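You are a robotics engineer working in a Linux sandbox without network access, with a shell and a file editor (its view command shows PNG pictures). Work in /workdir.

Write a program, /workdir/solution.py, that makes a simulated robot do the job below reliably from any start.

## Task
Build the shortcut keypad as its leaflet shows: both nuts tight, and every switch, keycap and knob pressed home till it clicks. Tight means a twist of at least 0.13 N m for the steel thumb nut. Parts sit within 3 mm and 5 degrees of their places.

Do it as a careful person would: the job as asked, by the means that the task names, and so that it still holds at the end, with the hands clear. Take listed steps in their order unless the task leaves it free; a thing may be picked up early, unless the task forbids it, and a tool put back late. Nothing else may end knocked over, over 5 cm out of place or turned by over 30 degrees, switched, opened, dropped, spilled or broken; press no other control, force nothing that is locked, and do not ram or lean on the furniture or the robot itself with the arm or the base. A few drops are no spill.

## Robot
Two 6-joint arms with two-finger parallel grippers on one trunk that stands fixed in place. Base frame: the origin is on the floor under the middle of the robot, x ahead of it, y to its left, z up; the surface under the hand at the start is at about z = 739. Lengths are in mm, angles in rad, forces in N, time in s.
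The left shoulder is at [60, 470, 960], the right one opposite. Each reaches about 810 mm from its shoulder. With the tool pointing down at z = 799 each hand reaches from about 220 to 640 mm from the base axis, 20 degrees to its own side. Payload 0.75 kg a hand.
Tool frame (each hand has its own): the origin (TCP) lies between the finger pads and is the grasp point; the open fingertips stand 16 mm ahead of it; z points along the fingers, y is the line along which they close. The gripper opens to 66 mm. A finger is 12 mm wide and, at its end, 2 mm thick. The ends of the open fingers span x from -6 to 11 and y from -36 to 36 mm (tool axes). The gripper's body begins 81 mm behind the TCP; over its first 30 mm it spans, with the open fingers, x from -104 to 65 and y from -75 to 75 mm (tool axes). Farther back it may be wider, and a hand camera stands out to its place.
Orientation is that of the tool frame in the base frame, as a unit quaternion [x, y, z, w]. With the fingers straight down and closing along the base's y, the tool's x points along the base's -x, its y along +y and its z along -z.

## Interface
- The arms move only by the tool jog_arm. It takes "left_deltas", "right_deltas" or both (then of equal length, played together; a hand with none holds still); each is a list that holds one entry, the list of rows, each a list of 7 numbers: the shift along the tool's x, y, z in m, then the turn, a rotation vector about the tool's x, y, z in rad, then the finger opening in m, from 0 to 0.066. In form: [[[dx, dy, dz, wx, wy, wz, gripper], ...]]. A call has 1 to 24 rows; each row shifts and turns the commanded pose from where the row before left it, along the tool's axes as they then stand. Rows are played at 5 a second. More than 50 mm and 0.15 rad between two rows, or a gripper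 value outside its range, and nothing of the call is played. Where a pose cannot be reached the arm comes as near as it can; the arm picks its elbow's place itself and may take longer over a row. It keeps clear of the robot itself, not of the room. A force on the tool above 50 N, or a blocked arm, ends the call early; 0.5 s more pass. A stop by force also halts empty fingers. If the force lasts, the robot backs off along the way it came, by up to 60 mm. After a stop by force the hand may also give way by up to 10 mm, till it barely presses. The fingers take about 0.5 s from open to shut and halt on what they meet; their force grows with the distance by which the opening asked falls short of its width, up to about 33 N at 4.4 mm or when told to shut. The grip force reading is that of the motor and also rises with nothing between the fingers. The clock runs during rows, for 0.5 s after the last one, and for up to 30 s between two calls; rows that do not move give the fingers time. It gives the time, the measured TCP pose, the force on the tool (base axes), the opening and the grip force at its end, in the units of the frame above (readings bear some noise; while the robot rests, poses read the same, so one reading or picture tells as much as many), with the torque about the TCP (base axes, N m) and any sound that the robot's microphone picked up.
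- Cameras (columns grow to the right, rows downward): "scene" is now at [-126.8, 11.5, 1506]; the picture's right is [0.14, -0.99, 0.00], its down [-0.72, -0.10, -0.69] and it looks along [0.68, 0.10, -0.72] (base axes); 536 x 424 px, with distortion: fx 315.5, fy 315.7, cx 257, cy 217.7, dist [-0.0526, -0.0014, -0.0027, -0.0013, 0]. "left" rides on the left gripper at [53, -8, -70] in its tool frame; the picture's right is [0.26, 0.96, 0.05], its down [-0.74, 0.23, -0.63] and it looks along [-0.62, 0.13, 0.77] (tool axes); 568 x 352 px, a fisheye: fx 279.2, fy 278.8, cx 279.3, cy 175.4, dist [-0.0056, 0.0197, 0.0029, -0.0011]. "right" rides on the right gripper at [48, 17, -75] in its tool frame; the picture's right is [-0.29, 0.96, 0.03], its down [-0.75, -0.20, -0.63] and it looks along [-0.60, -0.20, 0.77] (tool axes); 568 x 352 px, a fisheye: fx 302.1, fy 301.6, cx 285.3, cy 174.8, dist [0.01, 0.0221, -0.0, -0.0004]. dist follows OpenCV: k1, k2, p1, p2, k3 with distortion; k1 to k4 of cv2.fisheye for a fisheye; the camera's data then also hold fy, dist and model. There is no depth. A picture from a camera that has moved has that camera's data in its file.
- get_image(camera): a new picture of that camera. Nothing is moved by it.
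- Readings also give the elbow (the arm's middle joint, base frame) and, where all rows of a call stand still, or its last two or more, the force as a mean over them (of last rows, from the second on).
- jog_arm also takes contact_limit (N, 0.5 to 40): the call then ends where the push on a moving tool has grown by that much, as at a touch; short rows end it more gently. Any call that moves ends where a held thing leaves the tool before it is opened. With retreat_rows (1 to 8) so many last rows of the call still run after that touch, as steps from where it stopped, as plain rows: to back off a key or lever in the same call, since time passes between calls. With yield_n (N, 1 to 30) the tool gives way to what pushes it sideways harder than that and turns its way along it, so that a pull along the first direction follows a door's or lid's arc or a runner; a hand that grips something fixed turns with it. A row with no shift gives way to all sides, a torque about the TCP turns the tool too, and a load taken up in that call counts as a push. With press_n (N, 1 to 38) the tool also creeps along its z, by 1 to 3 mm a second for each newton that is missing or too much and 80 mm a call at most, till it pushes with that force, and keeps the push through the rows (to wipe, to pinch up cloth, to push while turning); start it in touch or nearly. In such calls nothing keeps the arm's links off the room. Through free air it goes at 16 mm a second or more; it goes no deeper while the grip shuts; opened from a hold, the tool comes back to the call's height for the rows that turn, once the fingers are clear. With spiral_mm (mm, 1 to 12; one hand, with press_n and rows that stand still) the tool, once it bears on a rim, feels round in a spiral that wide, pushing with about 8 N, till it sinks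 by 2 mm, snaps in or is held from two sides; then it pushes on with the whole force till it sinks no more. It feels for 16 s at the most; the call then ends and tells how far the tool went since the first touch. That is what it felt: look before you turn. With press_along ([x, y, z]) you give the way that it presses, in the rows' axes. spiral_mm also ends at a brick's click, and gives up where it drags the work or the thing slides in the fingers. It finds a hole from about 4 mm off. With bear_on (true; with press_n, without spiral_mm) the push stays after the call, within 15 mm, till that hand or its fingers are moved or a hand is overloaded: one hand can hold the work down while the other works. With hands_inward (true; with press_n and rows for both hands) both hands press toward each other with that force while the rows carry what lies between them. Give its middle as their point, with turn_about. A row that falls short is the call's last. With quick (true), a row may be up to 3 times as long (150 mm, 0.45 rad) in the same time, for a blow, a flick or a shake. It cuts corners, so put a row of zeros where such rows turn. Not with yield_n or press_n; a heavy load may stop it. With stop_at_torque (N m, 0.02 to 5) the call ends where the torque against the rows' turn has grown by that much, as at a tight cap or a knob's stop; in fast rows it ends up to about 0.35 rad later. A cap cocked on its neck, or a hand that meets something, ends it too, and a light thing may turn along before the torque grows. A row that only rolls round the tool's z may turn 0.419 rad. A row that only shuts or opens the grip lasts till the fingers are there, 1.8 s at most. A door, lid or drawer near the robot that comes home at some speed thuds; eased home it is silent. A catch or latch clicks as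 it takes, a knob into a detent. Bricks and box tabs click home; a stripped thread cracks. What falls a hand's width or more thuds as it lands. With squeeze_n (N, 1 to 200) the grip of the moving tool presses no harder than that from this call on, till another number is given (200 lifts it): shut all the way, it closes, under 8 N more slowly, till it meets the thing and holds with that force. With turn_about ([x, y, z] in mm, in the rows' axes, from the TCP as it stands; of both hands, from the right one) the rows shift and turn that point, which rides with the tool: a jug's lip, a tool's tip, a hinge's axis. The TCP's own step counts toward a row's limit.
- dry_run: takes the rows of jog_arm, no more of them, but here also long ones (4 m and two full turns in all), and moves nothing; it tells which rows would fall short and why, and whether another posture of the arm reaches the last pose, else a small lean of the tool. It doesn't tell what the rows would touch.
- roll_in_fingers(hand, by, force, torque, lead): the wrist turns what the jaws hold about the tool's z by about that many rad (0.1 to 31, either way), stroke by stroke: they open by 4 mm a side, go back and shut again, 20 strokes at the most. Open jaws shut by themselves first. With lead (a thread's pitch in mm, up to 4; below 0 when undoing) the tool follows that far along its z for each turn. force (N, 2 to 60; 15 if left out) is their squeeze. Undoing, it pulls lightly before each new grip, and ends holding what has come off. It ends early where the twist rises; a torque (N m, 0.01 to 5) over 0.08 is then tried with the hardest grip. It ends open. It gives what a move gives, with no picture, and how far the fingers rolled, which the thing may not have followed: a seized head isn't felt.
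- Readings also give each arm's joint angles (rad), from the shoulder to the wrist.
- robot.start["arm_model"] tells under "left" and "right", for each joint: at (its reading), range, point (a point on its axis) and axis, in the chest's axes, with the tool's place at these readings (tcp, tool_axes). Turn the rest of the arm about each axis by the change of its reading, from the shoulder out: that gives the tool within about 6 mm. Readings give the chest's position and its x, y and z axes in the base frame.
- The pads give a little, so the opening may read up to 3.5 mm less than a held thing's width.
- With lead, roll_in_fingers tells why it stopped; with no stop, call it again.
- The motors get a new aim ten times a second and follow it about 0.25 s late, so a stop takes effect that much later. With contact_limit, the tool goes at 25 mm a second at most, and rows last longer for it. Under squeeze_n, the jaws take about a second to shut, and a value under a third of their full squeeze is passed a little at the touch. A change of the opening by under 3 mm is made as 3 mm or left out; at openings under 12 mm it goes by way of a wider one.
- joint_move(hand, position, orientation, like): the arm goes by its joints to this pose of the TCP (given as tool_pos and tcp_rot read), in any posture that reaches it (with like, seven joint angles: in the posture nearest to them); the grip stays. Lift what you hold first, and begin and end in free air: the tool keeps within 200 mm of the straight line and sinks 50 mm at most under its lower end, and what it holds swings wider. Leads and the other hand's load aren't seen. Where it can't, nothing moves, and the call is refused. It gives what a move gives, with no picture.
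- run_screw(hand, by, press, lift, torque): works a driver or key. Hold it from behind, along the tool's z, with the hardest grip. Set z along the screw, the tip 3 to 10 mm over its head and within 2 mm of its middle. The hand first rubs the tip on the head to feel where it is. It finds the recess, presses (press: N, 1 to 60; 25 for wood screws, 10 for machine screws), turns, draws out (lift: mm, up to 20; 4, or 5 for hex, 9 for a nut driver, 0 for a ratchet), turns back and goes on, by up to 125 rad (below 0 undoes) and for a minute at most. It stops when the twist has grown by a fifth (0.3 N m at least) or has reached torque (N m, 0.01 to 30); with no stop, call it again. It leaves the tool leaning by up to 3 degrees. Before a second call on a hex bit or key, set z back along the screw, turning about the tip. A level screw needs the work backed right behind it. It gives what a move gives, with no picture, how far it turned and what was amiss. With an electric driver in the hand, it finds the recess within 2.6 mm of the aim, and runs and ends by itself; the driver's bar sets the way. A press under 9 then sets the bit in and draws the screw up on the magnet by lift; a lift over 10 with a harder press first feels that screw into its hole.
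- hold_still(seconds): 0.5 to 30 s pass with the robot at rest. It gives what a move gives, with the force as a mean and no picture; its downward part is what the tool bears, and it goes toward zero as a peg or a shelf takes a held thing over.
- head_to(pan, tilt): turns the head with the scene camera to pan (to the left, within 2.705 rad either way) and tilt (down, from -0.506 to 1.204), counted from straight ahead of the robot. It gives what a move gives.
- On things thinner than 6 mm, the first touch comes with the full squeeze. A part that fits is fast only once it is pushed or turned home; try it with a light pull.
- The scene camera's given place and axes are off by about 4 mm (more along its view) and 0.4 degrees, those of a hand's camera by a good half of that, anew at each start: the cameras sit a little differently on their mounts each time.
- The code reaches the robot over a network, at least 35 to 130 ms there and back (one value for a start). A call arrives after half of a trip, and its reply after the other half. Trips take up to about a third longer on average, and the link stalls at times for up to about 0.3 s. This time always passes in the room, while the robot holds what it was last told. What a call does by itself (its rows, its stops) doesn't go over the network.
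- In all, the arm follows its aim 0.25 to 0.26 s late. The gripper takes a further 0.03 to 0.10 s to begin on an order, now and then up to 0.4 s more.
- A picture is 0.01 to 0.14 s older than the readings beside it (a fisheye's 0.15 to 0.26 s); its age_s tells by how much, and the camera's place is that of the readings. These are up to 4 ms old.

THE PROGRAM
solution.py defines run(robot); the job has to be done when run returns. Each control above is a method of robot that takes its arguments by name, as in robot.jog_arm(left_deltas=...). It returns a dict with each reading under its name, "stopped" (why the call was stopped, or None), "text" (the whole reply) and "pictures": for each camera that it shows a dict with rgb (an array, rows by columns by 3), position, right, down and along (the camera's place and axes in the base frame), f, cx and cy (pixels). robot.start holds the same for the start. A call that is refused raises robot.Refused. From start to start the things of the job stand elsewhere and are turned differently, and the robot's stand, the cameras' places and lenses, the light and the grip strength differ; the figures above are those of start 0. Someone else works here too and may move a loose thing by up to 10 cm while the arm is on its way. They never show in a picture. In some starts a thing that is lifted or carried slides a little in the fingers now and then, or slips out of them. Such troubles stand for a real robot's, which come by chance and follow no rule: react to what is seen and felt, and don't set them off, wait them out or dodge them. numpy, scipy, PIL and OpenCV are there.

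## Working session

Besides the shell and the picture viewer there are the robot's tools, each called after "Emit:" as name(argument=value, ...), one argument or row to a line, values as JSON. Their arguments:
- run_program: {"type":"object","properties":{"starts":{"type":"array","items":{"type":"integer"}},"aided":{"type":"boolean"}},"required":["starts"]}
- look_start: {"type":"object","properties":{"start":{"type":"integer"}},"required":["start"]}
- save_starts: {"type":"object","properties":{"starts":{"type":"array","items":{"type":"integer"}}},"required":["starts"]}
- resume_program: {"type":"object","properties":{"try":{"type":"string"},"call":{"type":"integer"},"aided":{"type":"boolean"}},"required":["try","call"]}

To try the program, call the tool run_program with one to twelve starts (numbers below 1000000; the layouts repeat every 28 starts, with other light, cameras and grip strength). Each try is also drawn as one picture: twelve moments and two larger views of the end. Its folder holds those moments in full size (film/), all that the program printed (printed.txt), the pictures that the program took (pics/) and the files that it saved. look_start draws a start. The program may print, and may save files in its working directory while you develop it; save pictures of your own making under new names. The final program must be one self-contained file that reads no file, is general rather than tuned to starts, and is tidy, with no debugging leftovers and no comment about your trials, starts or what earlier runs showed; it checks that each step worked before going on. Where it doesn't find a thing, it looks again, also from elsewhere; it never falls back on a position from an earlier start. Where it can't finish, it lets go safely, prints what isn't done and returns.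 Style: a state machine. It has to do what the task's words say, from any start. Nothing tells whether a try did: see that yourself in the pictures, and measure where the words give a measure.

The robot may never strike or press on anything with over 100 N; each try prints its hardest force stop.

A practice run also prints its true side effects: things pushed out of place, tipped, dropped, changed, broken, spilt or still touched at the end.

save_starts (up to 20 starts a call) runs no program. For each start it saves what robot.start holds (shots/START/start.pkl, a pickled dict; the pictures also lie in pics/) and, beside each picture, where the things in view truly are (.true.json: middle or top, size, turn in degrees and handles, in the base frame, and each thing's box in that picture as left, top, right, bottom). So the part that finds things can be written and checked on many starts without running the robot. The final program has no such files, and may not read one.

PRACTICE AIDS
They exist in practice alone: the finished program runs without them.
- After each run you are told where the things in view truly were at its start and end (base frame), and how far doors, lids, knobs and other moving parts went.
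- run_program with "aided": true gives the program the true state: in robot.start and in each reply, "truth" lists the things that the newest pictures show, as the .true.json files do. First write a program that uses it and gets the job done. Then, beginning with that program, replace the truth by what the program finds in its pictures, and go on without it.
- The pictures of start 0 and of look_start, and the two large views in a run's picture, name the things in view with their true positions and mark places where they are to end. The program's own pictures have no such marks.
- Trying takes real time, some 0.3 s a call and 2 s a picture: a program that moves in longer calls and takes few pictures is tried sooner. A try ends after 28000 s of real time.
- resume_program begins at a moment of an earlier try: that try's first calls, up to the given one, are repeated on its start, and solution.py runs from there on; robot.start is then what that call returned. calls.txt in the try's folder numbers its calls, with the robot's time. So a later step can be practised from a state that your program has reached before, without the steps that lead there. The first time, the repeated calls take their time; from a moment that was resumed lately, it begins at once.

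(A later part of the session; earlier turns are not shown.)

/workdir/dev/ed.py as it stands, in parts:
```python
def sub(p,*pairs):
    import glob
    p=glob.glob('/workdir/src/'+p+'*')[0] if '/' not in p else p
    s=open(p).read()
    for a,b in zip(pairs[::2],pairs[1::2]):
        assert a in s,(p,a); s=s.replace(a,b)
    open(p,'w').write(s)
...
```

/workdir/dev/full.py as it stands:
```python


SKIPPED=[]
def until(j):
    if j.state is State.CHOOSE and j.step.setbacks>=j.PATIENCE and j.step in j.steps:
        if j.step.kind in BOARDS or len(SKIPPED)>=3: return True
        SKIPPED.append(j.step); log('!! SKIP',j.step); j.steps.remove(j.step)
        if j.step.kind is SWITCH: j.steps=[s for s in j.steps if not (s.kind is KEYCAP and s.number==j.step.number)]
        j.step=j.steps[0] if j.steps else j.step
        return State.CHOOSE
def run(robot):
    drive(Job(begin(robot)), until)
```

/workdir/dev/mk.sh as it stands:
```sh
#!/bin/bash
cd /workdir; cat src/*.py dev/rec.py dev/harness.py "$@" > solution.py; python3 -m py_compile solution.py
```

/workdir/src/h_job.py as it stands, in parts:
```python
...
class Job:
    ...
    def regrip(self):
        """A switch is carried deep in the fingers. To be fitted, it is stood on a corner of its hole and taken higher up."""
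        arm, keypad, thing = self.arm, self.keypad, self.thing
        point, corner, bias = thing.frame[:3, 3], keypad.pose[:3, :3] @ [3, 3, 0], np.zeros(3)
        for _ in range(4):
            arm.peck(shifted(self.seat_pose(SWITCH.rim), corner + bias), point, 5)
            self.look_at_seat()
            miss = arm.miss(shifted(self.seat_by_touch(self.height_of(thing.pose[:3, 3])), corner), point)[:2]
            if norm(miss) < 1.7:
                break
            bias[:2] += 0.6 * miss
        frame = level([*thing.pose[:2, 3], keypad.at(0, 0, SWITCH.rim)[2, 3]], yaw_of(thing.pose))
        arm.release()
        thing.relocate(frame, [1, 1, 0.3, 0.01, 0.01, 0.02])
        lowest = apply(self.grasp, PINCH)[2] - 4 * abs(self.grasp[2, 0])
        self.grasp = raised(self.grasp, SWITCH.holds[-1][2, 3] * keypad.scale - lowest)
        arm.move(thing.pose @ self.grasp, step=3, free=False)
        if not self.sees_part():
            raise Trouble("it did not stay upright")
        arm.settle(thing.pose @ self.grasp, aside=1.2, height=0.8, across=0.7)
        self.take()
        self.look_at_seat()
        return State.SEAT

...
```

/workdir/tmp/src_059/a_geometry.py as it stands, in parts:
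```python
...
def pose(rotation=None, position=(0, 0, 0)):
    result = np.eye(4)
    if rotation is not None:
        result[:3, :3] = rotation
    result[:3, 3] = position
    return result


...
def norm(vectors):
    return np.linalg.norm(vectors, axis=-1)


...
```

View /workdir/tmp/m.png

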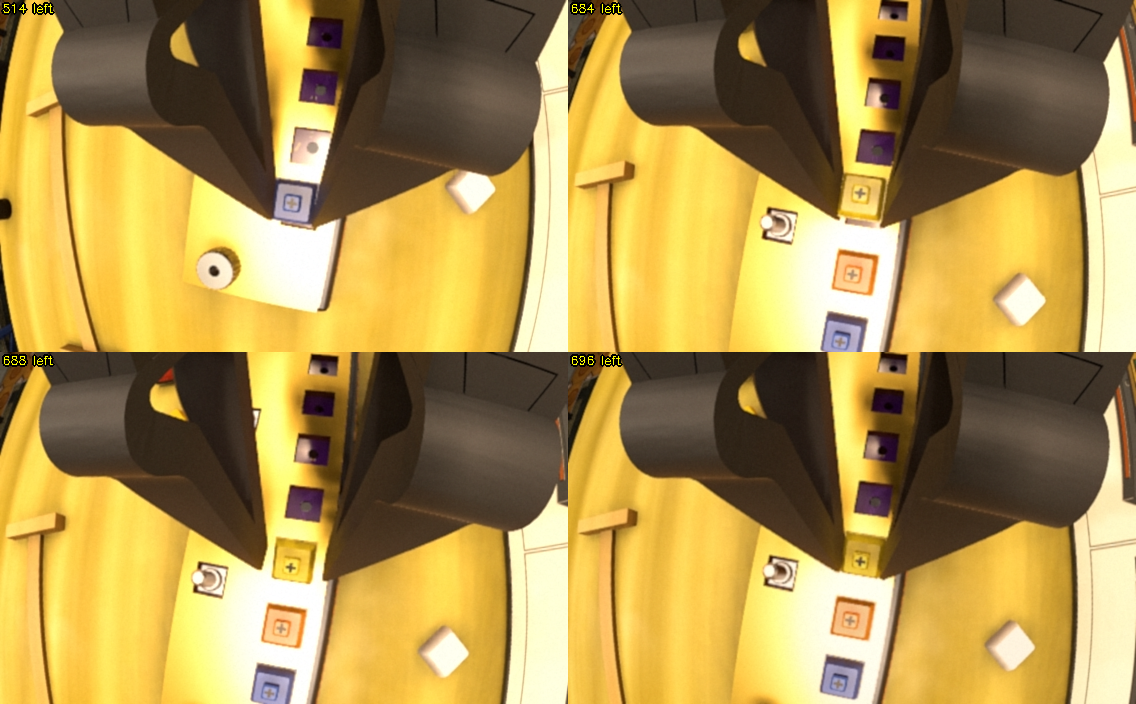

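```bash
cd /workdir && for r in runs/059_*; do echo $r $(grep -o 'cpu[0-9]*' $r/out.txt | tail -1) surveys $(grep -c ' SURVEY' $r/out.txt) $(tail -1 $r/out.txt); done
cat > tmp/e.py <<'EOF'
exec(open('dev/ed.py').read())
sub('h_job','keypad.pose[:3, :3] @ [3, 3, 0], np.zeros(3)\n        for _ in range(4):','keypad.pose[:3, :3] @ [3.4, 3.4, 0], np.zeros(3)\n        for _ in range(5):',
 'if norm(miss) < 1.7:','if norm(miss) < 1.4:')
EOF
python3 tmp/e.py; sed -i 's/len(SKIPPED)>=3/len(SKIPPED)>=1/' dev/full.py; cat src/g_cell.py
```

```text
runs/059_start124 cpu1491 surveys 8 2198 t3828 END
runs/059_start70 cpu243 surveys 2 1369 t2166 END
runs/059_start71 cpu213 surveys 2 1197 t1944 END
runs/059_start72 cpu5815 surveys 38 3919 t7778 END
runs/059_start86 cpu2447 surveys 11 2179 t4154 END
runs/059_start87 cpu388 surveys 3 1363 t2273 END
runs/059_start88 cpu662 surveys 5 1526 t2479 END
runs/059_start89 cpu439 surveys 3 1551 t2596 END
runs/059_start91 cpu195 surveys 2 1177 t1878 END
runs/059_start93 cpu988 surveys 6 1491 t2512 END
# ---------------------------------------------------------------- the robot at its bench

class Cell:
    """The robot, what it knows of its workplace, and how it gets about there."""

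    CRUISE = 72.0      # the fingertips' height over the bench on their way
    NUDGE = np.array([0.5, 0.5, 0.0, 0.0, 0.0, 0.005])          # what a touch may do to the keypad
    SLIP = np.array([0.3, 0.3, 0.3, 0.015, 0.015, 0.012])       # and to a thing in the fingers

    def __init__(self, robot):
        self.robot = robot
        self.estimate = Estimate()
        self.arms = [Arm(robot, side, self.estimate) for side in ("left", "right")]
        self.arms[1].partner, self.arms[0].partner = self.arms
        self.room = Room()
        self.keypad = Thing(base_shape(), pose(), self.estimate, np.ones(6))
        self.boards = {kind: Thing(kind.shape, pose(), self.estimate, np.ones(6)) for kind in BOARDS}
        self.part = Thing(None, pose(), self.estimate, np.ones(6))
        self.palettes, self.sightings, self.surveys = {}, [], 0
        self.blocked = []       # poses that a hand could not get down to
        self.misses = []        # places where a hand found nothing to take

    # getting about

    def nearest_arm(self, point):
        return min(self.arms, key=lambda arm: norm(point - arm.chain.shoulder))

    def blocked_near(self, tool):
        return sum(norm(pose_vector(inverse(other) @ tool) / [15, 15, 15, 0.5, 0.5, 0.5]) < 1 for other in self.blocked)

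    def cruising(self, arm, tool):
        return arm.chain.pulled_in(raised(tool, max(0.0, self.room.bench + self.CRUISE - apply(tool, PINCH)[2])))

    def go(self, arm, target, **options):
        """Goes up, across and down, by way of the open middle of the bench where the straight way is too tight."""
        start, end, hull = self.cruising(arm, arm.tool), self.cruising(arm, target), hand_points(WIDE)
        out, back = (arm.chain.pulled_in(shifted(tool, [np.clip(tool[0, 3], 320, 440) - tool[0, 3], 0, 0]))
                     for tool in (start, end))

        def along(route):
            return [tool for leg in zip([start] + route, route) for tool in arm.chain.between(*leg, 25)]

        route = min(([end], [out, end], [back, end], [out, back, end]),
                    key=lambda route: sum(self.room.intrusion(apply(tool, hull), 25) ** 2 for tool in along(route)[:-1]))
        for board in self.boards.values():
            if board.holder is arm:     # it is kept level
                route = [pose(rot(swing_between((tool @ board.frame)[:3, 2], UP)) @ tool[:3, :3], tool[:3, 3]) for tool in along(route)]
        arm.move(start, *route, target, **options)

    def park(self, arm):
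        home = pose(hand(0.0), [320, arm.chain.sign * 440, 900])
        if norm(arm.tool[:3, 3] - home[:3, 3]) > 60:
            self.go(arm, home, step=40) if self.room.bench else arm.move(home, step=40)

    def travel(self, arm, target, **options):
        self.park(arm.partner)
        self.go(arm, target, **options)

    # looking

    def look(self, arm):
        picture = self.robot.get_image(camera=arm.side)["pictures"][arm.side]
        arm.note_picture(picture)
        view = View(picture, arm)
        for sections in (FINGERTIP, FINGER_SHANK, FINGER_ROOT):
            for points in np.split(finger_pair(arm.gap, sections).points, 2):
                view.cover(apply(inverse(arm.mount), points))
        return view

    def view_of(self, point, distance, turn=0.0, lean=-0.1, slant=0.3, arm=None):
        """Looks at a point through the clear part of the picture, with the hand about as turned and leant as asked."""
        options, hull = [], hand_points(WIDE)
        arm = arm or self.nearest_arm(point)
        eye, bearing = arm.mount[:3, 3], heading(point - arm.chain.shoulder)
        for yaw, more, farther in itertools.product(spaced(2.0, 0.4), np.arange(-0.4, 0.9, 0.08), (0.0, 0.4, 0.8)):
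            ray = unit(np.array([-np.tan(slant + farther / 2), eye[1] / (eye[2] - PINCH[2]), 1]))
            tool = placed(hand(bearing + turn + yaw, lean + more), eye + distance * (1 + farther) * ray, point)
            strain = arm.chain.strain(tool)
            if strain < np.inf:
                cost = 0.3 * strain + abs(more) + 0.2 * abs(yaw) + 2 * farther + self.room.intrusion(apply(tool, hull), 25) / 10
                options.append((cost + 2 * sum(self.room.hides(point, apply(tool, eye), margin) for margin in (0, 8)), tool))
        if not options:
            raise Trouble("a place is too far off to look at")
        self.travel(arm, self.cruising(arm, cheapest(options)[1]), opening=WIDE, step=35)
        return self.look(arm)

    def look_from_above(self):
        """Finds the big things with the head's camera, and with their help the errors of the arms."""
        for arm in self.arms:
            self.park(arm)
        self.robot.head_to(pan=0.0, tilt=0.9)
        picture = self.robot.get_image(camera="scene")["pictures"]["scene"]
        for thing, frame in zip((self.boards[CIRCUIT_BOARD], self.keypad, self.boards[PLATE]), find_boards(picture)):
            tilt = 1e-4 if thing is self.keypad else 0.05
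            thing.relocate(frame, [12, 10, 10, tilt, tilt, 0.05])
        self.room.bench = BENCH
        self.room.note_leaflet(*find_leaflet(picture, BENCH))
        for arm in self.arms:
            self.calibrate(arm)
        self.room.note_leaflet(*find_leaflet(picture, self.room.bench))

    def calibrate(self, arm):
        """Looks at a board and at the base with the wrist bent many ways, which shows the errors of the joints."""
        board = min(self.boards.values(), key=lambda thing: norm(thing.pose[:3, 3] - arm.chain.shoulder))
        poses = ((board, 0, 0, 0), (board, 0.9, 0, 0.4), (board, 2.2, 0.3, 0), (board, 1.2, -0.3, 0), (board, -1.2, 0, -0.4),
                 (board, -2.3, 0.1, 0.3), (self.keypad, -0.7, 0.2, 0), (self.keypad, 0.7, 0.3, 0))
        views = []
        for thing, roll, lean, side in poses:
            point = thing.pose[:3, 3]
            turn = rot_z(heading(point - arm.chain.shoulder)) @ rot([side, -lean, 0]) @ hand(roll)
            tool = self.cruising(arm, placed(turn, [-30, 0, 120], point))
            while self.room.intrusion(apply(tool, hand_points(WIDE)), 35) > 0 and tool[0, 3] > 400:
                tool = shifted(tool, [-10, 0, 0])
            if arm.chain.strain(shifted(tool, -10 * unit(arm.chain.to_wrist(tool)))) < np.inf:
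                self.travel(arm, tool, step=35)
                views.append(self.look(arm))
                self.track_big_things(views[-1])
        self.find_fingertips(View({**views[-1].lens, "rgb": np.mean([view.lens["rgb"] for view in views], 0)}, arm))

    def find_fingertips(self, view):
        """Sees where the fingertips are, in the mean of a hand's pictures: there nothing else has edges."""
        tips = finger_pair(view.arm.gap, FINGERTIP).outline_from(view.arm.mount[:3, 3], FINGERTIP[0][0] + 0.5)
        if not Thing(tips, pose(), self.estimate, [0.15, 0.15, 0.3, 0.002, 0.002, 0.002], view.arm, False).track(view):
            raise Trouble("a camera does not show its fingertips")

    def track_big_things(self, view):
        for thing in sorted((self.keypad, *self.boards.values()), key=lambda thing: norm(thing.in_camera(view)[:3, 3])):
            if norm(thing.in_camera(view)[:3, 3]) < 380:
                if thing.lead < 0.8:
                    thing.face_likelier_way(view)
                thing.track(view)
        self.room.bench = self.keypad.frame[2, 3] - FEET

    def read_leaflet(self, arm):
        """Reads the keys' colours off the leaflet."""
        room = self.room
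        for bearing in (0.0, -0.3 * arm.chain.sign, 0.2 * arm.chain.sign):
            guess = room.leaflet @ pose(position=DRAWING_PLACE * room.leaflet_width)
            front = apply(guess, 15 * UP)
            view = self.view_of(front, 220, bearing - heading(front - arm.chain.shoulder), 0.2, 0.75, arm)
            _, (fit,) = follow([view], drawing_shape(), guess, DRAWING_SCALE * room.leaflet_width, 80, spaced(0.06, 0.03),
                               [5, 5, 15, 0.03, 0.03, 0.03], sizes=1 + spaced(0.12, 0.03))
            palette = Palette(view, fit.pose)
            if fit.support > 0.45 and fit.in_view > 0.9 and palette.distinct:
                self.palettes[arm] = palette
                return view
        raise Trouble("the leaflet can't be read")

    def survey(self, thorough):
        """Looks the bench over for parts, each time from other places; if thorough, also for tipped ones and on the keypad."""
        room, views, number = self.room, [], self.surveys
        aside, turn = ([0, 0], [25, 50], [-25, -50])[number % 3], (0.0, 0.8, -0.8, 1.6)[number % 4]
        self.surveys += 1
        for row, y in enumerate((-360, -180, 0, 180, 360)):
            for x in (250, 350, 450, 550, 660)[::(-1) ** row]:
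                views.append(self.view_of(np.array([x + aside[0], y + aside[1], room.bench]), 240, turn))
                self.track_big_things(views[-1])
            if row % 2 and views[-1].arm not in self.palettes:
                views.append(self.read_leaflet(views[-1].arm))
        if number == 0:
            room.place_leaflet(views)
            room.place_modem(views)
        spots = [np.r_[spot, room.bench] for spot in room.map(views)]
        spots = [spot for spot in spots if self.is_open(spot)]
        if thorough and not self.boards:
            spots += [self.keypad.at(x, y, PLATE_TOP)[:3, 3] for x in spaced(96, 24) for y in spaced(20, 20)]
        found = [self.sighting(views, spot, thorough) for spot in spots]
        found += [self.sighting(views, room.beside(part.position), True) for part in found if thorough and part.best.score > 0.55]
        earlier, self.sightings = [sighting for sighting in self.sightings if sighting.doubt < 1.05], []
        for sighting in sorted(found + earlier, key=lambda sighting: sighting.doubt + 0.7 * (sighting in earlier)):
            if sighting.doubt < 1.6 and not any(other.is_at(sighting.position) for other in self.sightings):
                self.sightings.append(sighting)

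    def sighting(self, views, spot, any_lie, closely=False):
        views = [view for view in views if not self.room.hides(spot, view.camera[:3, 3])] or views
        return Sighting(views, spot, self.estimate.scale, self.palettes, any_lie, closely)

    def covers(self, thing, spot):
        return (np.abs(apply(inverse(thing.pose), spot)[:2]) < self.estimate.scale * np.array([112, 28])).all()

    def is_open(self, spot):
        """Whether a loose part can lie there in the open."""
        covered = any(self.covers(thing, spot) for thing in (self.keypad, *self.boards.values()))
        near = norm(spot - self.nearest_arm(spot).chain.shoulder) < 790 and abs(spot[1]) < 520
        return near and not covered and self.room.intrusion(spot[None] + 9 * UP, -10) == 0

    def inspect(self, position):
        """Takes a close look at what lies there, from above and from two sides."""
        lowest, highest = (SWITCH.home, KEYCAP.rim) if self.covers(self.keypad, position) else (0, 3)
        spot = np.r_[position[:2], np.clip(position[2], self.room.bench + lowest, self.room.bench + highest)]
        views = [self.view_of(spot + 8 * UP, 160, turn, lean) for turn, lean in ((-1.1, 0.25), (0.0, -0.2), (1.1, 0.25))]
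        sighting = self.sighting(views, spot, True, True)
        self.forget(position)
        self.forget(sighting.position)
        self.sightings.append(sighting)
        return sighting

    def forget(self, position):
        self.sightings = [sighting for sighting in self.sightings if not sighting.is_at(position)]

    def locate(self, thing):
        """Finds the keypad or a board again: someone may have moved it, or it may have slipped and lean on something."""
        guesses, doubt = [thing.pose], np.array([35, 35, 0.3, 1e-4, 1e-4, 0.3])
        if thing is not self.keypad:
            rest = level([*thing.pose[:2, 3], self.room.bench + 12], yaw_of(thing.pose))
            guesses, doubt = [rest @ pose(rot([tilt, 0, 0])) for tilt in spaced(0.25, 0.25)], doubt + [0, 0, 12, 0.12, 0.06, 0]
        for turn in (0.0, 0.8, -0.8):
            view = self.view_of(guesses[0][:3, 3], 260, turn)
            if not turn and thing.watch(view, self.NUDGE):
                return
            if thing.seek(view, guesses, doubt):
                thing.watch(self.view_of(thing.pose[:3, 3], 220, turn + 0.7), self.NUDGE)
                return
        thing.relocate(guesses[0], self.NUDGE + 1e-4)
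        raise Trouble("a big part is not to be found")

    def look_at_work(self, arm, held=None, keypad=True):
        """Sees how the held thing sits in the fingers, and where the keypad is."""
        view = self.look(arm)
        if held is self.part and held.last_seen:
            held.watch_for_slip(view, self.SLIP)
        elif held:
            held.watch(view, self.SLIP, support=0.4, in_view=0.15)
        if held:
            view.cover(apply(held.in_camera(view), held.shape.points))
        if keypad and not self.keypad.watch(view, self.NUDGE, support=0.4, in_view=0.05):
            raise Trouble("the keypad is not where it was")
        return view

    def outline(self, frame, margin, height=0.0):
        return apply(frame, oblong(236 * self.estimate.scale + 2 * margin, 68 * self.estimate.scale + 2 * margin, height))
```

```bash
cd /workdir && rm -f STOP && bash dev/mk.sh dev/full.py && rm -rf tmp/src_063 && cp -r src tmp/src_063 && df -h /workdir | tail -1
```

```text
/dev/vda        252G   28G   54G  35% /
```

Emit:
run_program(
  starts=[114,152,100,73,74,75,76,77,78,79,80,81],
  aided=true,
)

```text
start 114: the program ran to its end; ended at 810 s after 482 calls; force stops 0; side effects: none; picture: runs/063_start114/film.png
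truly, at the start (base frame, mm): keypad base middle [531.0, 34.0, 744.0], turned -92.0 degrees; keypad circuit board middle [365.0, 137.0, 749.0], turned -90.0 degrees; switch plate middle [425.0, -112.0, 743.0], turned -91.0 degrees; steel thumb nut middle [530.0, -259.0, 734.0], turned -25.0 degrees; steel thumb nut middle [414.0, -268.0, 734.0], turned -9.0 degrees; pink key switch middle [545.0, 203.0, 744.0], turned 163.0 degrees; orange key switch middle [640.0, 169.0, 738.0], turned 19.0 degrees; yellow key switch middle [663.0, 277.0, 738.0], turned 10.0 degrees; red key switch middle [448.0, 89.0, 738.0], turned 126.0 degrees; green key switch middle [376.0, 283.0, 738.0], turned 161.0 degrees; blue key switch middle [452.0, 321.0, 738.0], turned -96.0 degrees; white key switch middle [523.0, 298.0, 744.0], turned -60.0 degrees; pink keycap middle [347.0, -247.0, 734.0], turned -11.0 degrees; orange keycap middle [446.0, 143.0, 734.0], turned 147.0 degrees; yellow keycap middle [560.0, -235.0, 734.0], turned -66.0 degrees; red keycap middle [545.0, -194.0, 734.0], turned 89.0 degrees
truly, at the end (base frame, mm): keypad base middle [512.0, 34.0, 744.0], turned -90.0 degrees; keypad circuit board middle [478.0, 35.0, 756.0], turned -88.0 degrees; switch plate middle [425.0, -113.0, 743.0], turned -91.0 degrees; steel thumb nut middle [530.0, -259.0, 734.0], turned -25.0 degrees; steel thumb nut middle [414.0, -268.0, 734.0], turned -9.0 degrees; pink key switch middle [545.0, 203.0, 744.0], turned 163.0 degrees; orange key switch middle [640.0, 169.0, 738.0], turned 19.0 degrees; green key switch middle [376.0, 283.0, 738.0], turned 161.0 degrees; pink keycap middle [347.0, -247.0, 734.0], turned -11.0 degrees; orange keycap middle [446.0, 143.0, 734.0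], turned 147.0 degrees; yellow keycap middle [560.0, -235.0, 734.0], turned -66.0 degrees; red keycap middle [545.0, -194.0, 734.0], turned 89.0 degrees; green keycap middle [501.0, -196.0, 734.0], turned 84.0 degrees; blue keycap middle [498.0, -115.0, 734.0], turned 135.0 degrees; white keycap middle [337.0, -192.0, 734.0], turned -38.0 degrees; black knob middle [599.0, -137.0, 737.0], turned -4.0 degrees

start 152: the program ran to its end; ended at 4108 s after 2215 calls; force stops 0; side effects: none; picture: runs/063_start152/film.png
truly, at the start (base frame, mm): keypad base middle [455.0, 37.0, 742.0], turned -86.0 degrees; keypad circuit board middle [310.0, 190.0, 747.0], turned -94.0 degrees; switch plate middle [322.0, -120.0, 740.0], turned -85.0 degrees; steel thumb nut middle [656.0, -302.0, 732.0], turned 126.0 degrees; steel thumb nut middle [348.0, 267.0, 732.0], turned 89.0 degrees; green key switch middle [540.0, 15.0, 736.0], turned -168.0 degrees; yellow key switch middle [555.0, 354.0, 736.0], turned 112.0 degrees; red key switch middle [360.0, 152.0, 736.0], turned 42.0 degrees; blue key switch middle [474.0, 265.0, 742.0], turned 57.0 degrees; pink key switch middle [617.0, 305.0, 736.0], turned -91.0 degrees; white key switch middle [489.0, 354.0, 736.0], turned 153.0 degrees; green keycap middle [486.0, -251.0, 732.0], turned 65.0 degrees; orange keycap middle [567.0, -258.0, 732.0], turned 89.0 degrees; yellow keycap middle [518.0, 94.0, 732.0], turned -51.0 degrees; blue keycap middle [436.0, -187.0, 732.0], turned 176.0 degrees; pink keycap middle [550.0, -115.0, 732.0], turned -117.0 degrees
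truly, at the end (base frame, mm): keypad base middle [408.0, 44.0, 742.0], turned -90.0 degrees; keypad circuit board middle [409.0, 43.0, 755.0], turned -90.0 degrees; switch plate middle [408.0, 43.0, 749.0], turned -90.0 degrees; steel thumb nut middle [419.0, 136.0, 756.0], turned 3.0 degrees; green key switch middle [393.0, 110.0, 753.0], turned -90.0 degrees; red key switch middle [393.0, 88.0, 752.0], turned 90.0 degrees; pink key switch middle [617.0, 305.0, 736.0], turned -91.0 degrees; white key switch middle [396.0, 316.0, 735.0], turned 49.0 degrees; yellow keycap middle [518.0, 94.0, 732.0], turned -51.0 degrees; blue keycap middle [436.0, -187.0, 732.0], turned 176.0 degrees; pink keycap middle [550.0, -115.0, 732.0], turned -117.0 degrees; white keycap middle [339.0, 14.0, 732.0], turned 83.0 degrees; black knob middle [250.0, 70.0, 735.0], turned 39.0 degrees; black knob middle [559.0, -210.0, 735.0], turned -110.0 degrees; board rest middle [294.0, 172.0, 733.0], turned -81.0 degrees; power lead middle [401.0, -494.0, 730.0]

start 100: the program ran to its end; ended at 2205 s after 1353 calls; force stops 0; side effects: none; picture: runs/063_start100/film.png
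truly, at the start (base frame, mm): keypad base middle [470.0, -113.0, 756.0], turned -110.0 degrees; keypad circuit board middle [346.0, 30.0, 762.0], turned -100.0 degrees; switch plate middle [272.0, -226.0, 755.0], turned 77.0 degrees; steel thumb nut middle [480.0, 193.0, 747.0], turned -178.0 degrees; steel thumb nut middle [430.0, -408.0, 747.0], turned 123.0 degrees; blue key switch middle [424.0, -14.0, 751.0], turned 67.0 degrees; orange key switch middle [417.0, 71.0, 751.0], turned 16.0 degrees; yellow key switch middle [373.0, 207.0, 751.0], turned 66.0 degrees; green key switch middle [486.0, 100.0, 756.0], turned -34.0 degrees; pink key switch middle [592.0, 71.0, 751.0], turned 102.0 degrees; red key switch middle [560.0, -58.0, 751.0], turned 6.0 degrees; white key switch middle [532.0, 150.0, 756.0], turned 28.0 degrees; blue keycap middle [386.0, -302.0, 747.0], turned -158.0 degrees; orange keycap middle [483.0, -292.0, 747.0], turned -173.0 degrees; yellow keycap middle [291.0, -451.0, 747.0], turned 45.0 degrees; green keycap middle [354.0, -237.0, 747.0], turned 130.0 degrees
truly, at the end (base frame, mm): keypad base middle [406.0, -81.0, 756.0], turned -88.0 degrees; keypad circuit board middle [406.0, -81.0, 770.0], turned -88.0 degrees; switch plate middle [407.0, -81.0, 764.0], turned -88.0 degrees; steel thumb nut middle [415.0, 16.0, 771.0], turned 39.0 degrees; steel thumb nut middle [421.0, -176.0, 771.0], turned -31.0 degrees; orange key switch middle [390.0, -35.0, 768.0], turned -88.0 degrees; yellow key switch middle [391.0, -58.0, 768.0], turned -87.0 degrees; green key switch middle [391.0, -81.0, 768.0], turned -88.0 degrees; pink key switch middle [392.0, -104.0, 768.0], turned 91.0 degrees; red key switch middle [393.0, -127.0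, 768.0], turned 92.0 degrees; white key switch middle [393.0, -150.0, 768.0], turned 2.0 degrees; orange keycap middle [390.0, -35.0, 778.0], turned -178.0 degrees; yellow keycap middle [391.0, -58.0, 778.0], turned -88.0 degrees; green keycap middle [391.0, -81.0, 778.0], turned -178.0 degrees; pink keycap middle [392.0, -104.0, 778.0], turned 2.0 degrees; red keycap middle [393.0, -127.0, 778.0], turned -88.0 degrees

start 73: the program ran to its end; ended at 4689 s after 2666 calls; force stops 0; side effects: kp switch red is still touched; picture: runs/063_start73/film.png
truly, at the start (base frame, mm): keypad base middle [443.0, 78.0, 748.0], turned -109.0 degrees; keypad circuit board middle [372.0, 270.0, 753.0], turned 111.0 degrees; switch plate middle [313.0, -68.0, 745.0], turned 86.0 degrees; steel thumb nut middle [550.0, -196.0, 737.0], turned 33.0 degrees; steel thumb nut middle [503.0, -100.0, 737.0], turned -23.0 degrees; orange key switch middle [496.0, 375.0, 742.0], turned 149.0 degrees; yellow key switch middle [261.0, 212.0, 742.0], turned -93.0 degrees; green key switch middle [677.0, 318.0, 742.0], turned 120.0 degrees; pink key switch middle [295.0, 80.0, 742.0], turned -31.0 degrees; red key switch middle [520.0, 231.0, 747.0], turned -121.0 degrees; white key switch middle [618.0, 283.0, 742.0], turned 86.0 degrees; blue keycap middle [550.0, 77.0, 737.0], turned -93.0 degrees; orange keycap middle [391.0, -126.0, 737.0], turned -101.0 degrees; yellow keycap middle [462.0, -241.0, 737.0], turned -97.0 degrees; green keycap middle [421.0, -180.0, 737.0], turned -14.0 degrees; pink keycap middle [482.0, -156.0, 737.0], turned 72.0 degrees
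truly, at the end (base frame, mm): keypad base middle [463.0, -37.0, 748.0], turned -119.0 degrees; keypad circuit board middle [463.0, -36.0, 762.0], turned -119.0 degrees; switch plate middle [464.0, -37.0, 756.0], turned -119.0 degrees; steel thumb nut middle [425.0, -130.0, 763.0], turned 100.0 degrees; green key switch middle [450.0, -29.0, 759.0], turned 61.0 degrees; pink key switch middle [438.0, -50.0, 759.0], turned -29.0 degrees; red key switch middle [625.0, 368.0, 865.0], turned 66.0 degrees; white key switch middle [618.0, 283.0, 742.0], turned 86.0 degrees; orange keycap middle [378.0, -139.0, 737.0], turned -126.0 degrees; green keycap middle [421.0, -180.0, 737.0], turned -14.0 degrees; white keycap middle [371.0, -180.0, 737.0], turned -99.0 degrees; blue network lead middle [372.0, -362.0, 735.0]; power plug middle [421.0, -463.0, 738.0], turned -54.0 degrees; power lead middle [395.0, -521.0, 735.0]; switch rack middle [497.0, 275.0, 735.0], turned -97.0 degrees; blue network plug middle [450.0, -378.0, 738.0], turned -100.0 degrees

start 74: the program ran to its end; ended at 2527 s after 1575 calls; force stops 0; side effects: none; picture: runs/063_start74/film.png
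truly, at the start (base frame, mm): keypad base middle [519.0, 73.0, 755.0], turned -72.0 degrees; keypad circuit board middle [304.0, 138.0, 760.0], turned 104.0 degrees; switch plate middle [369.0, -116.0, 753.0], turned -82.0 degrees; steel thumb nut middle [506.0, -282.0, 745.0], turned -28.0 degrees; steel thumb nut middle [323.0, -164.0, 745.0], turned 122.0 degrees; pink key switch middle [464.0, -84.0, 749.0], turned 34.0 degrees; orange key switch middle [390.0, 58.0, 749.0], turned 111.0 degrees; yellow key switch middle [442.0, 40.0, 749.0], turned 97.0 degrees; green key switch middle [268.0, 278.0, 749.0], turned -9.0 degrees; red key switch middle [497.0, 381.0, 749.0], turned 10.0 degrees; blue key switch middle [392.0, 165.0, 749.0], turned -97.0 degrees; white key switch middle [471.0, 238.0, 755.0], turned 130.0 degrees; pink keycap middle [712.0, -261.0, 745.0], turned -100.0 degrees; orange keycap middle [456.0, -278.0, 745.0], turned -90.0 degrees; yellow keycap middle [545.0, 264.0, 745.0], turned 10.0 degrees; green keycap middle [569.0, -151.0, 745.0], turned -135.0 degrees
truly, at the end (base frame, mm): keypad base middle [437.0, 14.0, 755.0], turned -94.0 degrees; keypad circuit board middle [437.0, 14.0, 769.0], turned -94.0 degrees; switch plate middle [437.0, 14.0, 763.0], turned -94.0 degrees; steel thumb nut middle [442.0, -85.0, 770.0], turned 16.0 degrees; steel thumb nut middle [456.0, 112.0, 770.0], turned -178.0 degrees; yellow key switch middle [423.0, 39.0, 767.0], turned -94.0 degrees; green key switch middle [421.0, 16.0, 767.0], turned 86.0 degrees; white key switch middle [416.0, -55.0, 767.0], turned -94.0 degrees; pink keycap middle [426.0, 86.0, 777.0], turned -4.0 degrees; orange keycap middle [425.0, 63.0, 777.0], turned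 -94.0 degrees; yellow keycap middle [423.0, 39.0, 777.0], turned -94.0 degrees; green keycap middle [421.0, 16.0, 777.0], turned -94.0 degrees; red keycap middle [420.0, -8.0, 777.0], turned -94.0 degrees; blue keycap middle [418.0, -32.0, 777.0], turned -4.0 degrees; white keycap middle [416.0, -55.0, 777.0], turned 175.0 degrees; black knob middle [455.0, 48.0, 776.0], turned 72.0 degrees

start 75: the program ran to its end; ended at 2243 s after 1399 calls; force stops 0; side effects: none; picture: runs/063_start75/film.png
truly, at the start (base frame, mm): keypad base middle [562.0, -29.0, 756.0], turned -103.0 degrees; keypad circuit board middle [392.0, 176.0, 762.0], turned 66.0 degrees; switch plate middle [319.0, -103.0, 754.0], turned 74.0 degrees; steel thumb nut middle [382.0, -133.0, 746.0], turned -140.0 degrees; steel thumb nut middle [439.0, -140.0, 746.0], turned 49.0 degrees; blue key switch middle [429.0, 302.0, 750.0], turned 115.0 degrees; orange key switch middle [608.0, 121.0, 750.0], turned -67.0 degrees; yellow key switch middle [448.0, 169.0, 750.0], turned -98.0 degrees; green key switch middle [430.0, 101.0, 750.0], turned 70.0 degrees; pink key switch middle [611.0, 268.0, 750.0], turned 18.0 degrees; red key switch middle [320.0, 172.0, 750.0], turned 103.0 degrees; white key switch middle [700.0, 236.0, 750.0], turned -115.0 degrees; blue keycap middle [393.0, -188.0, 745.0], turned -1.0 degrees; orange keycap middle [518.0, -267.0, 745.0], turned 148.0 degrees; yellow keycap middle [458.0, -267.0, 745.0], turned -102.0 degrees; green keycap middle [456.0, 49.0, 745.0], turned -45.0 degrees
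truly, at the end (base frame, mm): keypad base middle [432.0, 23.0, 756.0], turned -104.0 degrees; keypad circuit board middle [432.0, 24.0, 770.0], turned -104.0 degrees; switch plate middle [432.0, 23.0, 763.0], turned -104.0 degrees; steel thumb nut middle [468.0, 117.0, 771.0], turned -108.0 degrees; steel thumb nut middle [420.0, -76.0, 771.0], turned 68.0 degrees; green key switch middle [417.0, 27.0, 767.0], turned 76.0 degrees; pink key switch middle [411.0, 4.0, 767.0], turned 76.0 degrees; white key switch middle [400.0, -42.0, 767.0], turned -104.0 degrees; blue keycap middle [434.0, 96.0, 777.0], turned -14.0 degrees; orange keycap middle [428.0, 73.0, 777.0], turned 76.0 degrees; yellow keycap middle [423.0, 50.0, 777.0], turned -14.0 degrees; green keycap middle [417.0, 27.0, 777.0], turned 76.0 degrees; pink keycap middle [411.0, 4.0, 777.0], turned -14.0 degrees; red keycap middle [405.0, -19.0, 777.0], turned -104.0 degrees; white keycap middle [400.0, -42.0, 777.0], turned -104.0 degrees; black knob middle [439.0, -15.0, 776.0], turned -3.0 degrees

start 76: the program ran to its end; ended at 2889 s after 1751 calls; force stops 0; side effects: none; picture: runs/063_start76/film.png
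truly, at the start (base frame, mm): keypad base middle [508.0, 8.0, 758.0], turned -85.0 degrees; keypad circuit board middle [382.0, -96.0, 753.0], turned 86.0 degrees; switch plate middle [337.0, 189.0, 765.0], turned -91.0 degrees; steel thumb nut middle [437.0, -38.0, 748.0], turned -130.0 degrees; steel thumb nut middle [407.0, 168.0, 748.0], turned -82.0 degrees; green key switch middle [591.0, 235.0, 752.0], turned -28.0 degrees; orange key switch middle [652.0, 304.0, 752.0], turned 152.0 degrees; yellow key switch middle [575.0, 41.0, 752.0], turned 151.0 degrees; red key switch middle [400.0, 246.0, 752.0], turned 46.0 degrees; pink key switch middle [553.0, 156.0, 752.0], turned 87.0 degrees; blue key switch middle [419.0, 296.0, 752.0], turned 2.0 degrees; white key switch middle [399.0, 77.0, 752.0], turned -103.0 degrees; green keycap middle [334.0, -246.0, 748.0], turned 53.0 degrees; orange keycap middle [591.0, 128.0, 748.0], turned -63.0 degrees; yellow keycap middle [571.0, 1.0, 748.0], turned -161.0 degrees; red keycap middle [438.0, -203.0, 748.0], turned 7.0 degrees
truly, at the end (base frame, mm): keypad base middle [470.0, -37.0, 758.0], turned -99.0 degrees; keypad circuit board middle [469.0, -37.0, 771.0], turned -99.0 degrees; switch plate middle [469.0, -37.0, 765.0], turned -99.0 degrees; steel thumb nut middle [466.0, -133.0, 772.0], turned 83.0 degrees; steel thumb nut middle [496.0, 55.0, 772.0], turned 131.0 degrees; green key switch middle [465.0, 33.0, 769.0], turned -99.0 degrees; orange key switch middle [461.0, 10.0, 769.0], turned 81.0 degrees; yellow key switch middle [458.0, -12.0, 769.0], turned -9.0 degrees; pink key switch middle [451.0, -57.0, 769.0], turned 171.0 degrees; blue key switch middle [447.0, -80.0, 769.0], turned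 -9.0 degrees; white key switch middle [444.0, -102.0, 769.0], turned -99.0 degrees; green keycap middle [465.0, 33.0, 779.0], turned 81.0 degrees; orange keycap middle [461.0, 10.0, 779.0], turned 171.0 degrees; yellow keycap middle [458.0, -12.0, 779.0], turned -99.0 degrees; red keycap middle [454.0, -35.0, 779.0], turned -99.0 degrees; pink keycap middle [451.0, -57.0, 779.0], turned 171.0 degrees

start 77: the program ran to its end; ended at 2744 s after 1653 calls; force stops 0; side effects: none; picture: runs/063_start77/film.png
truly, at the start (base frame, mm): keypad base middle [493.0, -58.0, 758.0], turned -85.0 degrees; keypad circuit board middle [329.0, -165.0, 754.0], turned -83.0 degrees; switch plate middle [324.0, 99.0, 763.0], turned 88.0 degrees; steel thumb nut middle [392.0, -243.0, 748.0], turned 21.0 degrees; steel thumb nut middle [387.0, -21.0, 748.0], turned -91.0 degrees; blue key switch middle [480.0, 102.0, 752.0], turned -87.0 degrees; orange key switch middle [547.0, 235.0, 752.0], turned 92.0 degrees; yellow key switch middle [382.0, 119.0, 752.0], turned -115.0 degrees; green key switch middle [538.0, 97.0, 752.0], turned -145.0 degrees; pink key switch middle [612.0, 278.0, 752.0], turned -145.0 degrees; red key switch middle [384.0, 263.0, 752.0], turned 130.0 degrees; white key switch middle [424.0, 132.0, 752.0], turned -146.0 degrees; blue keycap middle [391.0, -131.0, 748.0], turned 92.0 degrees; orange keycap middle [269.0, -190.0, 748.0], turned 13.0 degrees; yellow keycap middle [437.0, -234.0, 748.0], turned 152.0 degrees; green keycap middle [509.0, -324.0, 748.0], turned 101.0 degrees
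truly, at the end (base frame, mm): keypad base middle [430.0, -4.0, 758.0], turned -87.0 degrees; keypad circuit board middle [429.0, -4.0, 772.0], turned -87.0 degrees; switch plate middle [429.0, -4.0, 766.0], turned -87.0 degrees; steel thumb nut middle [447.0, -99.0, 773.0], turned -138.0 degrees; steel thumb nut middle [435.0, 93.0, 773.0], turned -27.0 degrees; orange key switch middle [411.0, 41.0, 769.0], turned 3.0 degrees; yellow key switch middle [413.0, 18.0, 769.0], turned -176.0 degrees; green key switch middle [414.0, -5.0, 769.0], turned 3.0 degrees; pink key switch middle [415.0, -28.0, 769.0], turned -176.0 degrees; red key switch middle [417.0, -51.0, 769.0], turned 3.0 degrees; white key switch middle [418.0, -74.0, 769.0], turned 93.0 degrees; blue keycap middle [410.0, 64.0, 779.0], turned 4.0 degrees; orange keycap middle [411.0, 41.0, 779.0], turned -176.0 degrees; yellow keycap middle [413.0, 18.0, 779.0], turned 2.0 degrees; green keycap middle [414.0, -5.0, 779.0], turned 3.0 degrees; pink keycap middle [415.0, -28.0, 779.0], turned 94.0 degrees

start 78: the program ran to its end; ended at 2424 s after 1531 calls; force stops 0; side effects: none; picture: runs/063_start78/film.png
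truly, at the start (base frame, mm): keypad base middle [479.0, 108.0, 743.0], turned -82.0 degrees; keypad circuit board middle [291.0, 258.0, 749.0], turned 97.0 degrees; switch plate middle [324.0, -34.0, 741.0], turned -85.0 degrees; steel thumb nut middle [247.0, 342.0, 733.0], turned -160.0 degrees; steel thumb nut middle [382.0, -40.0, 733.0], turned -137.0 degrees; green key switch middle [518.0, 359.0, 737.0], turned -33.0 degrees; orange key switch middle [394.0, 165.0, 737.0], turned -32.0 degrees; yellow key switch middle [294.0, 112.0, 737.0], turned -106.0 degrees; red key switch middle [257.0, 70.0, 737.0], turned 16.0 degrees; blue key switch middle [625.0, 392.0, 737.0], turned -8.0 degrees; pink key switch middle [524.0, 246.0, 737.0], turned -23.0 degrees; green keycap middle [397.0, 52.0, 733.0], turned -152.0 degrees; orange keycap middle [264.0, 1.0, 733.0], turned -67.0 degrees; yellow keycap middle [456.0, -68.0, 733.0], turned -176.0 degrees; red keycap middle [551.0, -118.0, 733.0], turned 55.0 degrees; blue keycap middle [331.0, 128.0, 733.0], turned 0.0 degrees
truly, at the end (base frame, mm): keypad base middle [401.0, 25.0, 743.0], turned -80.0 degrees; keypad circuit board middle [401.0, 25.0, 757.0], turned -81.0 degrees; switch plate middle [401.0, 25.0, 751.0], turned -80.0 degrees; steel thumb nut middle [429.0, -70.0, 758.0], turned -150.0 degrees; orange key switch middle [377.0, 69.0, 755.0], turned -81.0 degrees; red key switch middle [385.0, 22.0, 755.0], turned 100.0 degrees; blue key switch middle [389.0, -1.0, 755.0], turned 100.0 degrees; pink key switch middle [393.0, -24.0, 755.0], turned -81.0 degrees; white key switch middle [397.0, -47.0, 755.0], turned 10.0 degrees; green keycap middle [373.0, 92.0, 765.0], turned -171.0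 degrees; orange keycap middle [377.0, 69.0, 765.0], turned -171.0 degrees; yellow keycap middle [381.0, 46.0, 765.0], turned 100.0 degrees; red keycap middle [385.0, 22.0, 765.0], turned 100.0 degrees; blue keycap middle [389.0, -1.0, 765.0], turned 10.0 degrees; pink keycap middle [393.0, -24.0, 765.0], turned -170.0 degrees; white keycap middle [397.0, -47.0, 765.0], turned 100.0 degrees

start 79: the program ran to its end; ended at 2283 s after 1438 calls; force stops 0; side effects: none; picture: runs/063_start79/film.png
truly, at the start (base frame, mm): keypad base middle [439.0, 34.0, 740.0], turned -96.0 degrees; keypad circuit board middle [286.0, 196.0, 745.0], turned -91.0 degrees; switch plate middle [274.0, -90.0, 738.0], turned 86.0 degrees; steel thumb nut middle [465.0, -176.0, 730.0], turned 103.0 degrees; steel thumb nut middle [337.0, 6.0, 730.0], turned -118.0 degrees; orange key switch middle [344.0, 145.0, 734.0], turned -85.0 degrees; yellow key switch middle [565.0, 349.0, 734.0], turned -6.0 degrees; green key switch middle [507.0, -1.0, 734.0], turned 175.0 degrees; red key switch middle [518.0, 255.0, 734.0], turned -116.0 degrees; blue key switch middle [467.0, 182.0, 734.0], turned -90.0 degrees; white key switch middle [530.0, 328.0, 734.0], turned -31.0 degrees; pink keycap middle [394.0, -108.0, 730.0], turned 105.0 degrees; orange keycap middle [597.0, -216.0, 730.0], turned -142.0 degrees; yellow keycap middle [352.0, -275.0, 730.0], turned 172.0 degrees; green keycap middle [552.0, -283.0, 730.0], turned -28.0 degrees; red keycap middle [373.0, 38.0, 730.0], turned -64.0 degrees
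truly, at the end (base frame, mm): keypad base middle [429.0, 41.0, 740.0], turned -96.0 degrees; keypad circuit board middle [429.0, 42.0, 753.0], turned -96.0 degrees; switch plate middle [429.0, 41.0, 747.0], turned -96.0 degrees; steel thumb nut middle [430.0, -55.0, 754.0], turned -79.0 degrees; steel thumb nut middle [451.0, 135.0, 754.0], turned 31.0 degrees; pink key switch middle [422.0, 112.0, 751.0], turned 174.0 degrees; orange key switch middle [419.0, 89.0, 751.0], turned -7.0 degrees; yellow key switch middle [416.0, 66.0, 751.0], turned 83.0 degrees; green key switch middle [414.0, 43.0, 751.0], turned 174.0 degrees; red key switch middle [411.0, 20.0, 751.0], turned 174.0 degrees; blue key switch middle [409.0, -3.0, 751.0], turned -6.0 degrees; white key switch middle [406.0, -26.0, 751.0], turned -97.0 degrees; pink keycap middle [422.0, 112.0, 761.0], turned 83.0 degrees; orange keycap middle [419.0, 89.0, 761.0], turned 173.0 degrees; yellow keycap middle [416.0, 66.0, 761.0], turned 83.0 degrees; green keycap middle [414.0, 43.0, 761.0], turned 173.0 degrees

start 80: the program ran to its end; ended at 551 s after 300 calls; force stops 2, the hardest at 50 N; side effects: kp board was dropped, not set down; picture: runs/063_start80/film.png
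truly, at the start (base frame, mm): keypad base middle [392.0, -114.0, 744.0], turned -98.0 degrees; keypad circuit board middle [265.0, -226.0, 740.0], turned 91.0 degrees; switch plate middle [294.0, 129.0, 751.0], turned 89.0 degrees; steel thumb nut middle [321.0, -381.0, 735.0], turned -88.0 degrees; steel thumb nut middle [294.0, -50.0, 735.0], turned 174.0 degrees; blue key switch middle [500.0, 122.0, 739.0], turned 148.0 degrees; orange key switch middle [505.0, 10.0, 739.0], turned -17.0 degrees; yellow key switch middle [411.0, 210.0, 739.0], turned 91.0 degrees; pink key switch middle [495.0, -40.0, 739.0], turned 171.0 degrees; red key switch middle [574.0, 221.0, 739.0], turned 90.0 degrees; green key switch middle [201.0, -19.0, 739.0], turned -61.0 degrees; white key switch middle [460.0, 206.0, 739.0], turned 137.0 degrees; blue keycap middle [315.0, -84.0, 734.0], turned -33.0 degrees; orange keycap middle [424.0, -326.0, 734.0], turned 84.0 degrees; yellow keycap middle [449.0, -259.0, 734.0], turned 109.0 degrees; pink keycap middle [484.0, -333.0, 734.0], turned -133.0 degrees
truly, at the end (base frame, mm): keypad base middle [382.0, -53.0, 744.0], turned -89.0 degrees; keypad circuit board middle [296.0, -190.0, 740.0], turned -10.0 degrees; switch plate middle [294.0, 129.0, 751.0], turned 89.0 degrees; steel thumb nut middle [321.0, -381.0, 735.0], turned -88.0 degrees; steel thumb nut middle [294.0, -50.0, 735.0], turned 174.0 degrees; blue key switch middle [500.0, 122.0, 739.0], turned 148.0 degrees; orange key switch middle [505.0, 10.0, 739.0], turned -17.0 degrees; yellow key switch middle [411.0, 210.0, 739.0], turned 91.0 degrees; pink key switch middle [495.0, -40.0, 739.0], turned 171.0 degrees; red key switch middle [574.0, 221.0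, 739.0], turned 90.0 degrees; green key switch middle [201.0, -19.0, 739.0], turned -61.0 degrees; white key switch middle [460.0, 206.0, 739.0], turned 137.0 degrees; blue keycap middle [315.0, -84.0, 734.0], turned -33.0 degrees; orange keycap middle [424.0, -326.0, 734.0], turned 84.0 degrees; yellow keycap middle [449.0, -259.0, 734.0], turned 109.0 degrees; pink keycap middle [484.0, -333.0, 734.0], turned -133.0 degrees

start 81: the program ran to its end; ended at 2199 s after 1394 calls; force stops 0; side effects: none; picture: runs/063_start81/film.png
truly, at the start (base frame, mm): keypad base middle [554.0, 31.0, 748.0], turned -88.0 degrees; keypad circuit board middle [396.0, 149.0, 754.0], turned -96.0 degrees; switch plate middle [371.0, -95.0, 746.0], turned 88.0 degrees; steel thumb nut middle [534.0, -273.0, 739.0], turned 103.0 degrees; steel thumb nut middle [502.0, -123.0, 739.0], turned -129.0 degrees; pink key switch middle [636.0, 310.0, 743.0], turned -105.0 degrees; orange key switch middle [329.0, 308.0, 743.0], turned 89.0 degrees; yellow key switch middle [461.0, 133.0, 743.0], turned -67.0 degrees; green key switch middle [307.0, 201.0, 743.0], turned -8.0 degrees; red key switch middle [602.0, 328.0, 743.0], turned 154.0 degrees; blue key switch middle [488.0, 329.0, 743.0], turned -174.0 degrees; white key switch middle [317.0, 247.0, 743.0], turned 43.0 degrees; orange keycap middle [473.0, -8.0, 739.0], turned 11.0 degrees; yellow keycap middle [599.0, -193.0, 739.0], turned 143.0 degrees; green keycap middle [453.0, -160.0, 739.0], turned 24.0 degrees; red keycap middle [576.0, -123.0, 739.0], turned 114.0 degrees
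truly, at the end (base frame, mm): keypad base middle [445.0, 6.0, 748.0], turned -91.0 degrees; keypad circuit board middle [445.0, 6.0, 762.0], turned -91.0 degrees; switch plate middle [445.0, 6.0, 756.0], turned -91.0 degrees; steel thumb nut middle [455.0, -86.0, 763.0], turned -160.0 degrees; steel thumb nut middle [458.0, 99.0, 763.0], turned -20.0 degrees; pink key switch middle [432.0, 73.0, 759.0], turned -91.0 degrees; orange key switch middle [431.0, 51.0, 759.0], turned -92.0 degrees; yellow key switch middle [431.0, 29.0, 759.0], turned 89.0 degrees; green key switch middle [431.0, 6.0, 759.0], turned 89.0 degrees; red key switch middle [430.0, -16.0, 759.0], turned 89.0 degrees; blue key switch middle [430.0, -38.0, 759.0], turned -1.0 degrees; white key switch middle [429.0, -60.0, 759.0], turned 179.0 degrees; pink keycap middle [432.0, 73.0, 769.0], turned -1.0 degrees; orange keycap middle [431.0, 51.0, 769.0], turned 178.0 degrees; yellow keycap middle [431.0, 29.0, 769.0], turned -91.0 degrees; green keycap middle [431.0, 6.0, 769.0], turned 89.0 degrees
```

```bash
cd /workdir; for r in runs/063_*; do echo "== $r snaps $(grep -c 'heard: snap' $r/out.txt)"; grep '!!' $r/out.txt | sed 's/ t[0-9]* !!//' | cut -c1-110 | head -24 | tr '\n' ';'; echo; done
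```

```text
== runs/063_start100 snaps 16

== runs/063_start114 snaps 0
104 switch 4: it is no longer there;288 switch plate: it does not go onto the studs;308 switch plate: a big part is not to be found;318 switch plate: a big part is not to be found;328 switch plate: a big part is not to be found;338 switch plate: a big part is not to be found;348 switch plate: a big part is not to be found;358 switch plate: a big part is not to be found;368 switch plate: a big part is not to be found;378 switch plate: a big part is not to be found;388 switch plate: a big part is not to be found;398 switch plate: a big part is not to be found;408 switch plate: a big part is not to be found;418 switch plate: a big part is not to be found;428 switch plate: a big part is not to be found;438 switch plate: a big part is not to be found;448 switch plate: a big part is not to be found;458 switch plate: a big part is not to be found;468 switch plate: a big part is not to be found;478 switch plate: a big part is not to be found;478 Not done: switch plate, thumb nut 1, thumb nut 2, switch 1, switch 2, switch 3, switch 4, switch 5, switch;
== runs/063_start152 snaps 1
222 switch 2: it is no longer there;543 thumb nut 2: the fingers missed it;898 thumb nut 2: the left arm was stopped: stopped in row 1 (left hand): the held thing left the tool; the com;1472 SKIP thumb nut 2;1629 switch 2: it did not click;1654 switch 2: it did not click;1734 switch 2: it did not click;1759 switch 2: it did not click;1835 switch 2: it did not click;1861 switch 2: it did not click;1934 switch 2: it did not click;1960 switch 2: it did not click;2032 switch 2: it did not click;2057 switch 2: it did not click;2095 switch 2: it did not stay upright;2178 switch 2: it did not click;2203 switch 2: it did not click;
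== runs/063_start73 snaps 4
563 thumb nut 2: the right arm was stopped: stopped in row 1 (right hand): the held thing left the tool; the c;610 done thumb nut 2 1;847 switch 2: it is no longer there;935 switch 2: it did not click;960 switch 2: it did not click;1050 switch 2: it did not click;1060 switch 2: it does not sit at its place;1198 switch 2: the keypad is not where it was;1321 switch 2: it did not click;1371 switch 2: it did not stay upright;1436 SKIP switch 2;1523 switch 4: it did not stay upright;1664 switch 4: the hand does not get down to it;1688 switch 4: the hand does not get down to it;1709 switch 4: the hand does not get down to it;1798 switch 4: the fingers missed it;1970 done switch 4 12.0;
== runs/063_start74 snaps 16
754 done switch 1 2.0;
== runs/063_start75 snaps 16

== runs/063_start76 snaps 16
791 switch 3: the keypad is not where it was;832 switch 3: it is no longer there;1000 done switch 3 4.5;1583 done keycap 7 1.5;
== runs/063_start77 snaps 16
562 thumb nut 1: the left arm was stopped: the rows must be a list of 1 to 24 entries;604 done thumb nut 1 1.5;615 thumb nut 2: it is no longer there;820 done thumb nut 2 2.5;
== runs/063_start78 snaps 16
699 done thumb nut 2 1.0;728 switch 1: it did not stay upright;767 switch 1: it did not stay upright;823 done switch 1 2;869 done switch 2 2.0;1146 switch 7: the hand does not get down to it;1200 done switch 7 1;
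== runs/063_start79 snaps 16
678 switch 5: it is no longer there;848 done switch 5 3.5;1267 done keycap 4 3.0;
== runs/063_start80 snaps 0
129 circuit board: the keypad is not where it was;134 circuit board: the right arm was stopped: stopped in row 11 (right hand): the force on the tool passed its;138 circuit board: the right arm was stopped: stopped in row 8 (right hand): the force on the tool passed its ;150 circuit board: a big part is not to be found;162 circuit board: a big part is not to be found;174 circuit board: a big part is not to be found;186 circuit board: a big part is not to be found;198 circuit board: a big part is not to be found;210 circuit board: a big part is not to be found;222 circuit board: a big part is not to be found;234 circuit board: a big part is not to be found;246 circuit board: a big part is not to be found;258 circuit board: a big part is not to be found;270 circuit board: a big part is not to be found;282 circuit board: a big part is not to be found;294 circuit board: a big part is not to be found;
== runs/063_start81 snaps 16
651 thumb nut 2: the right arm was stopped: stopped in row 1 (right hand): the held thing left the tool; the c;689 done thumb nut 2 1;
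```

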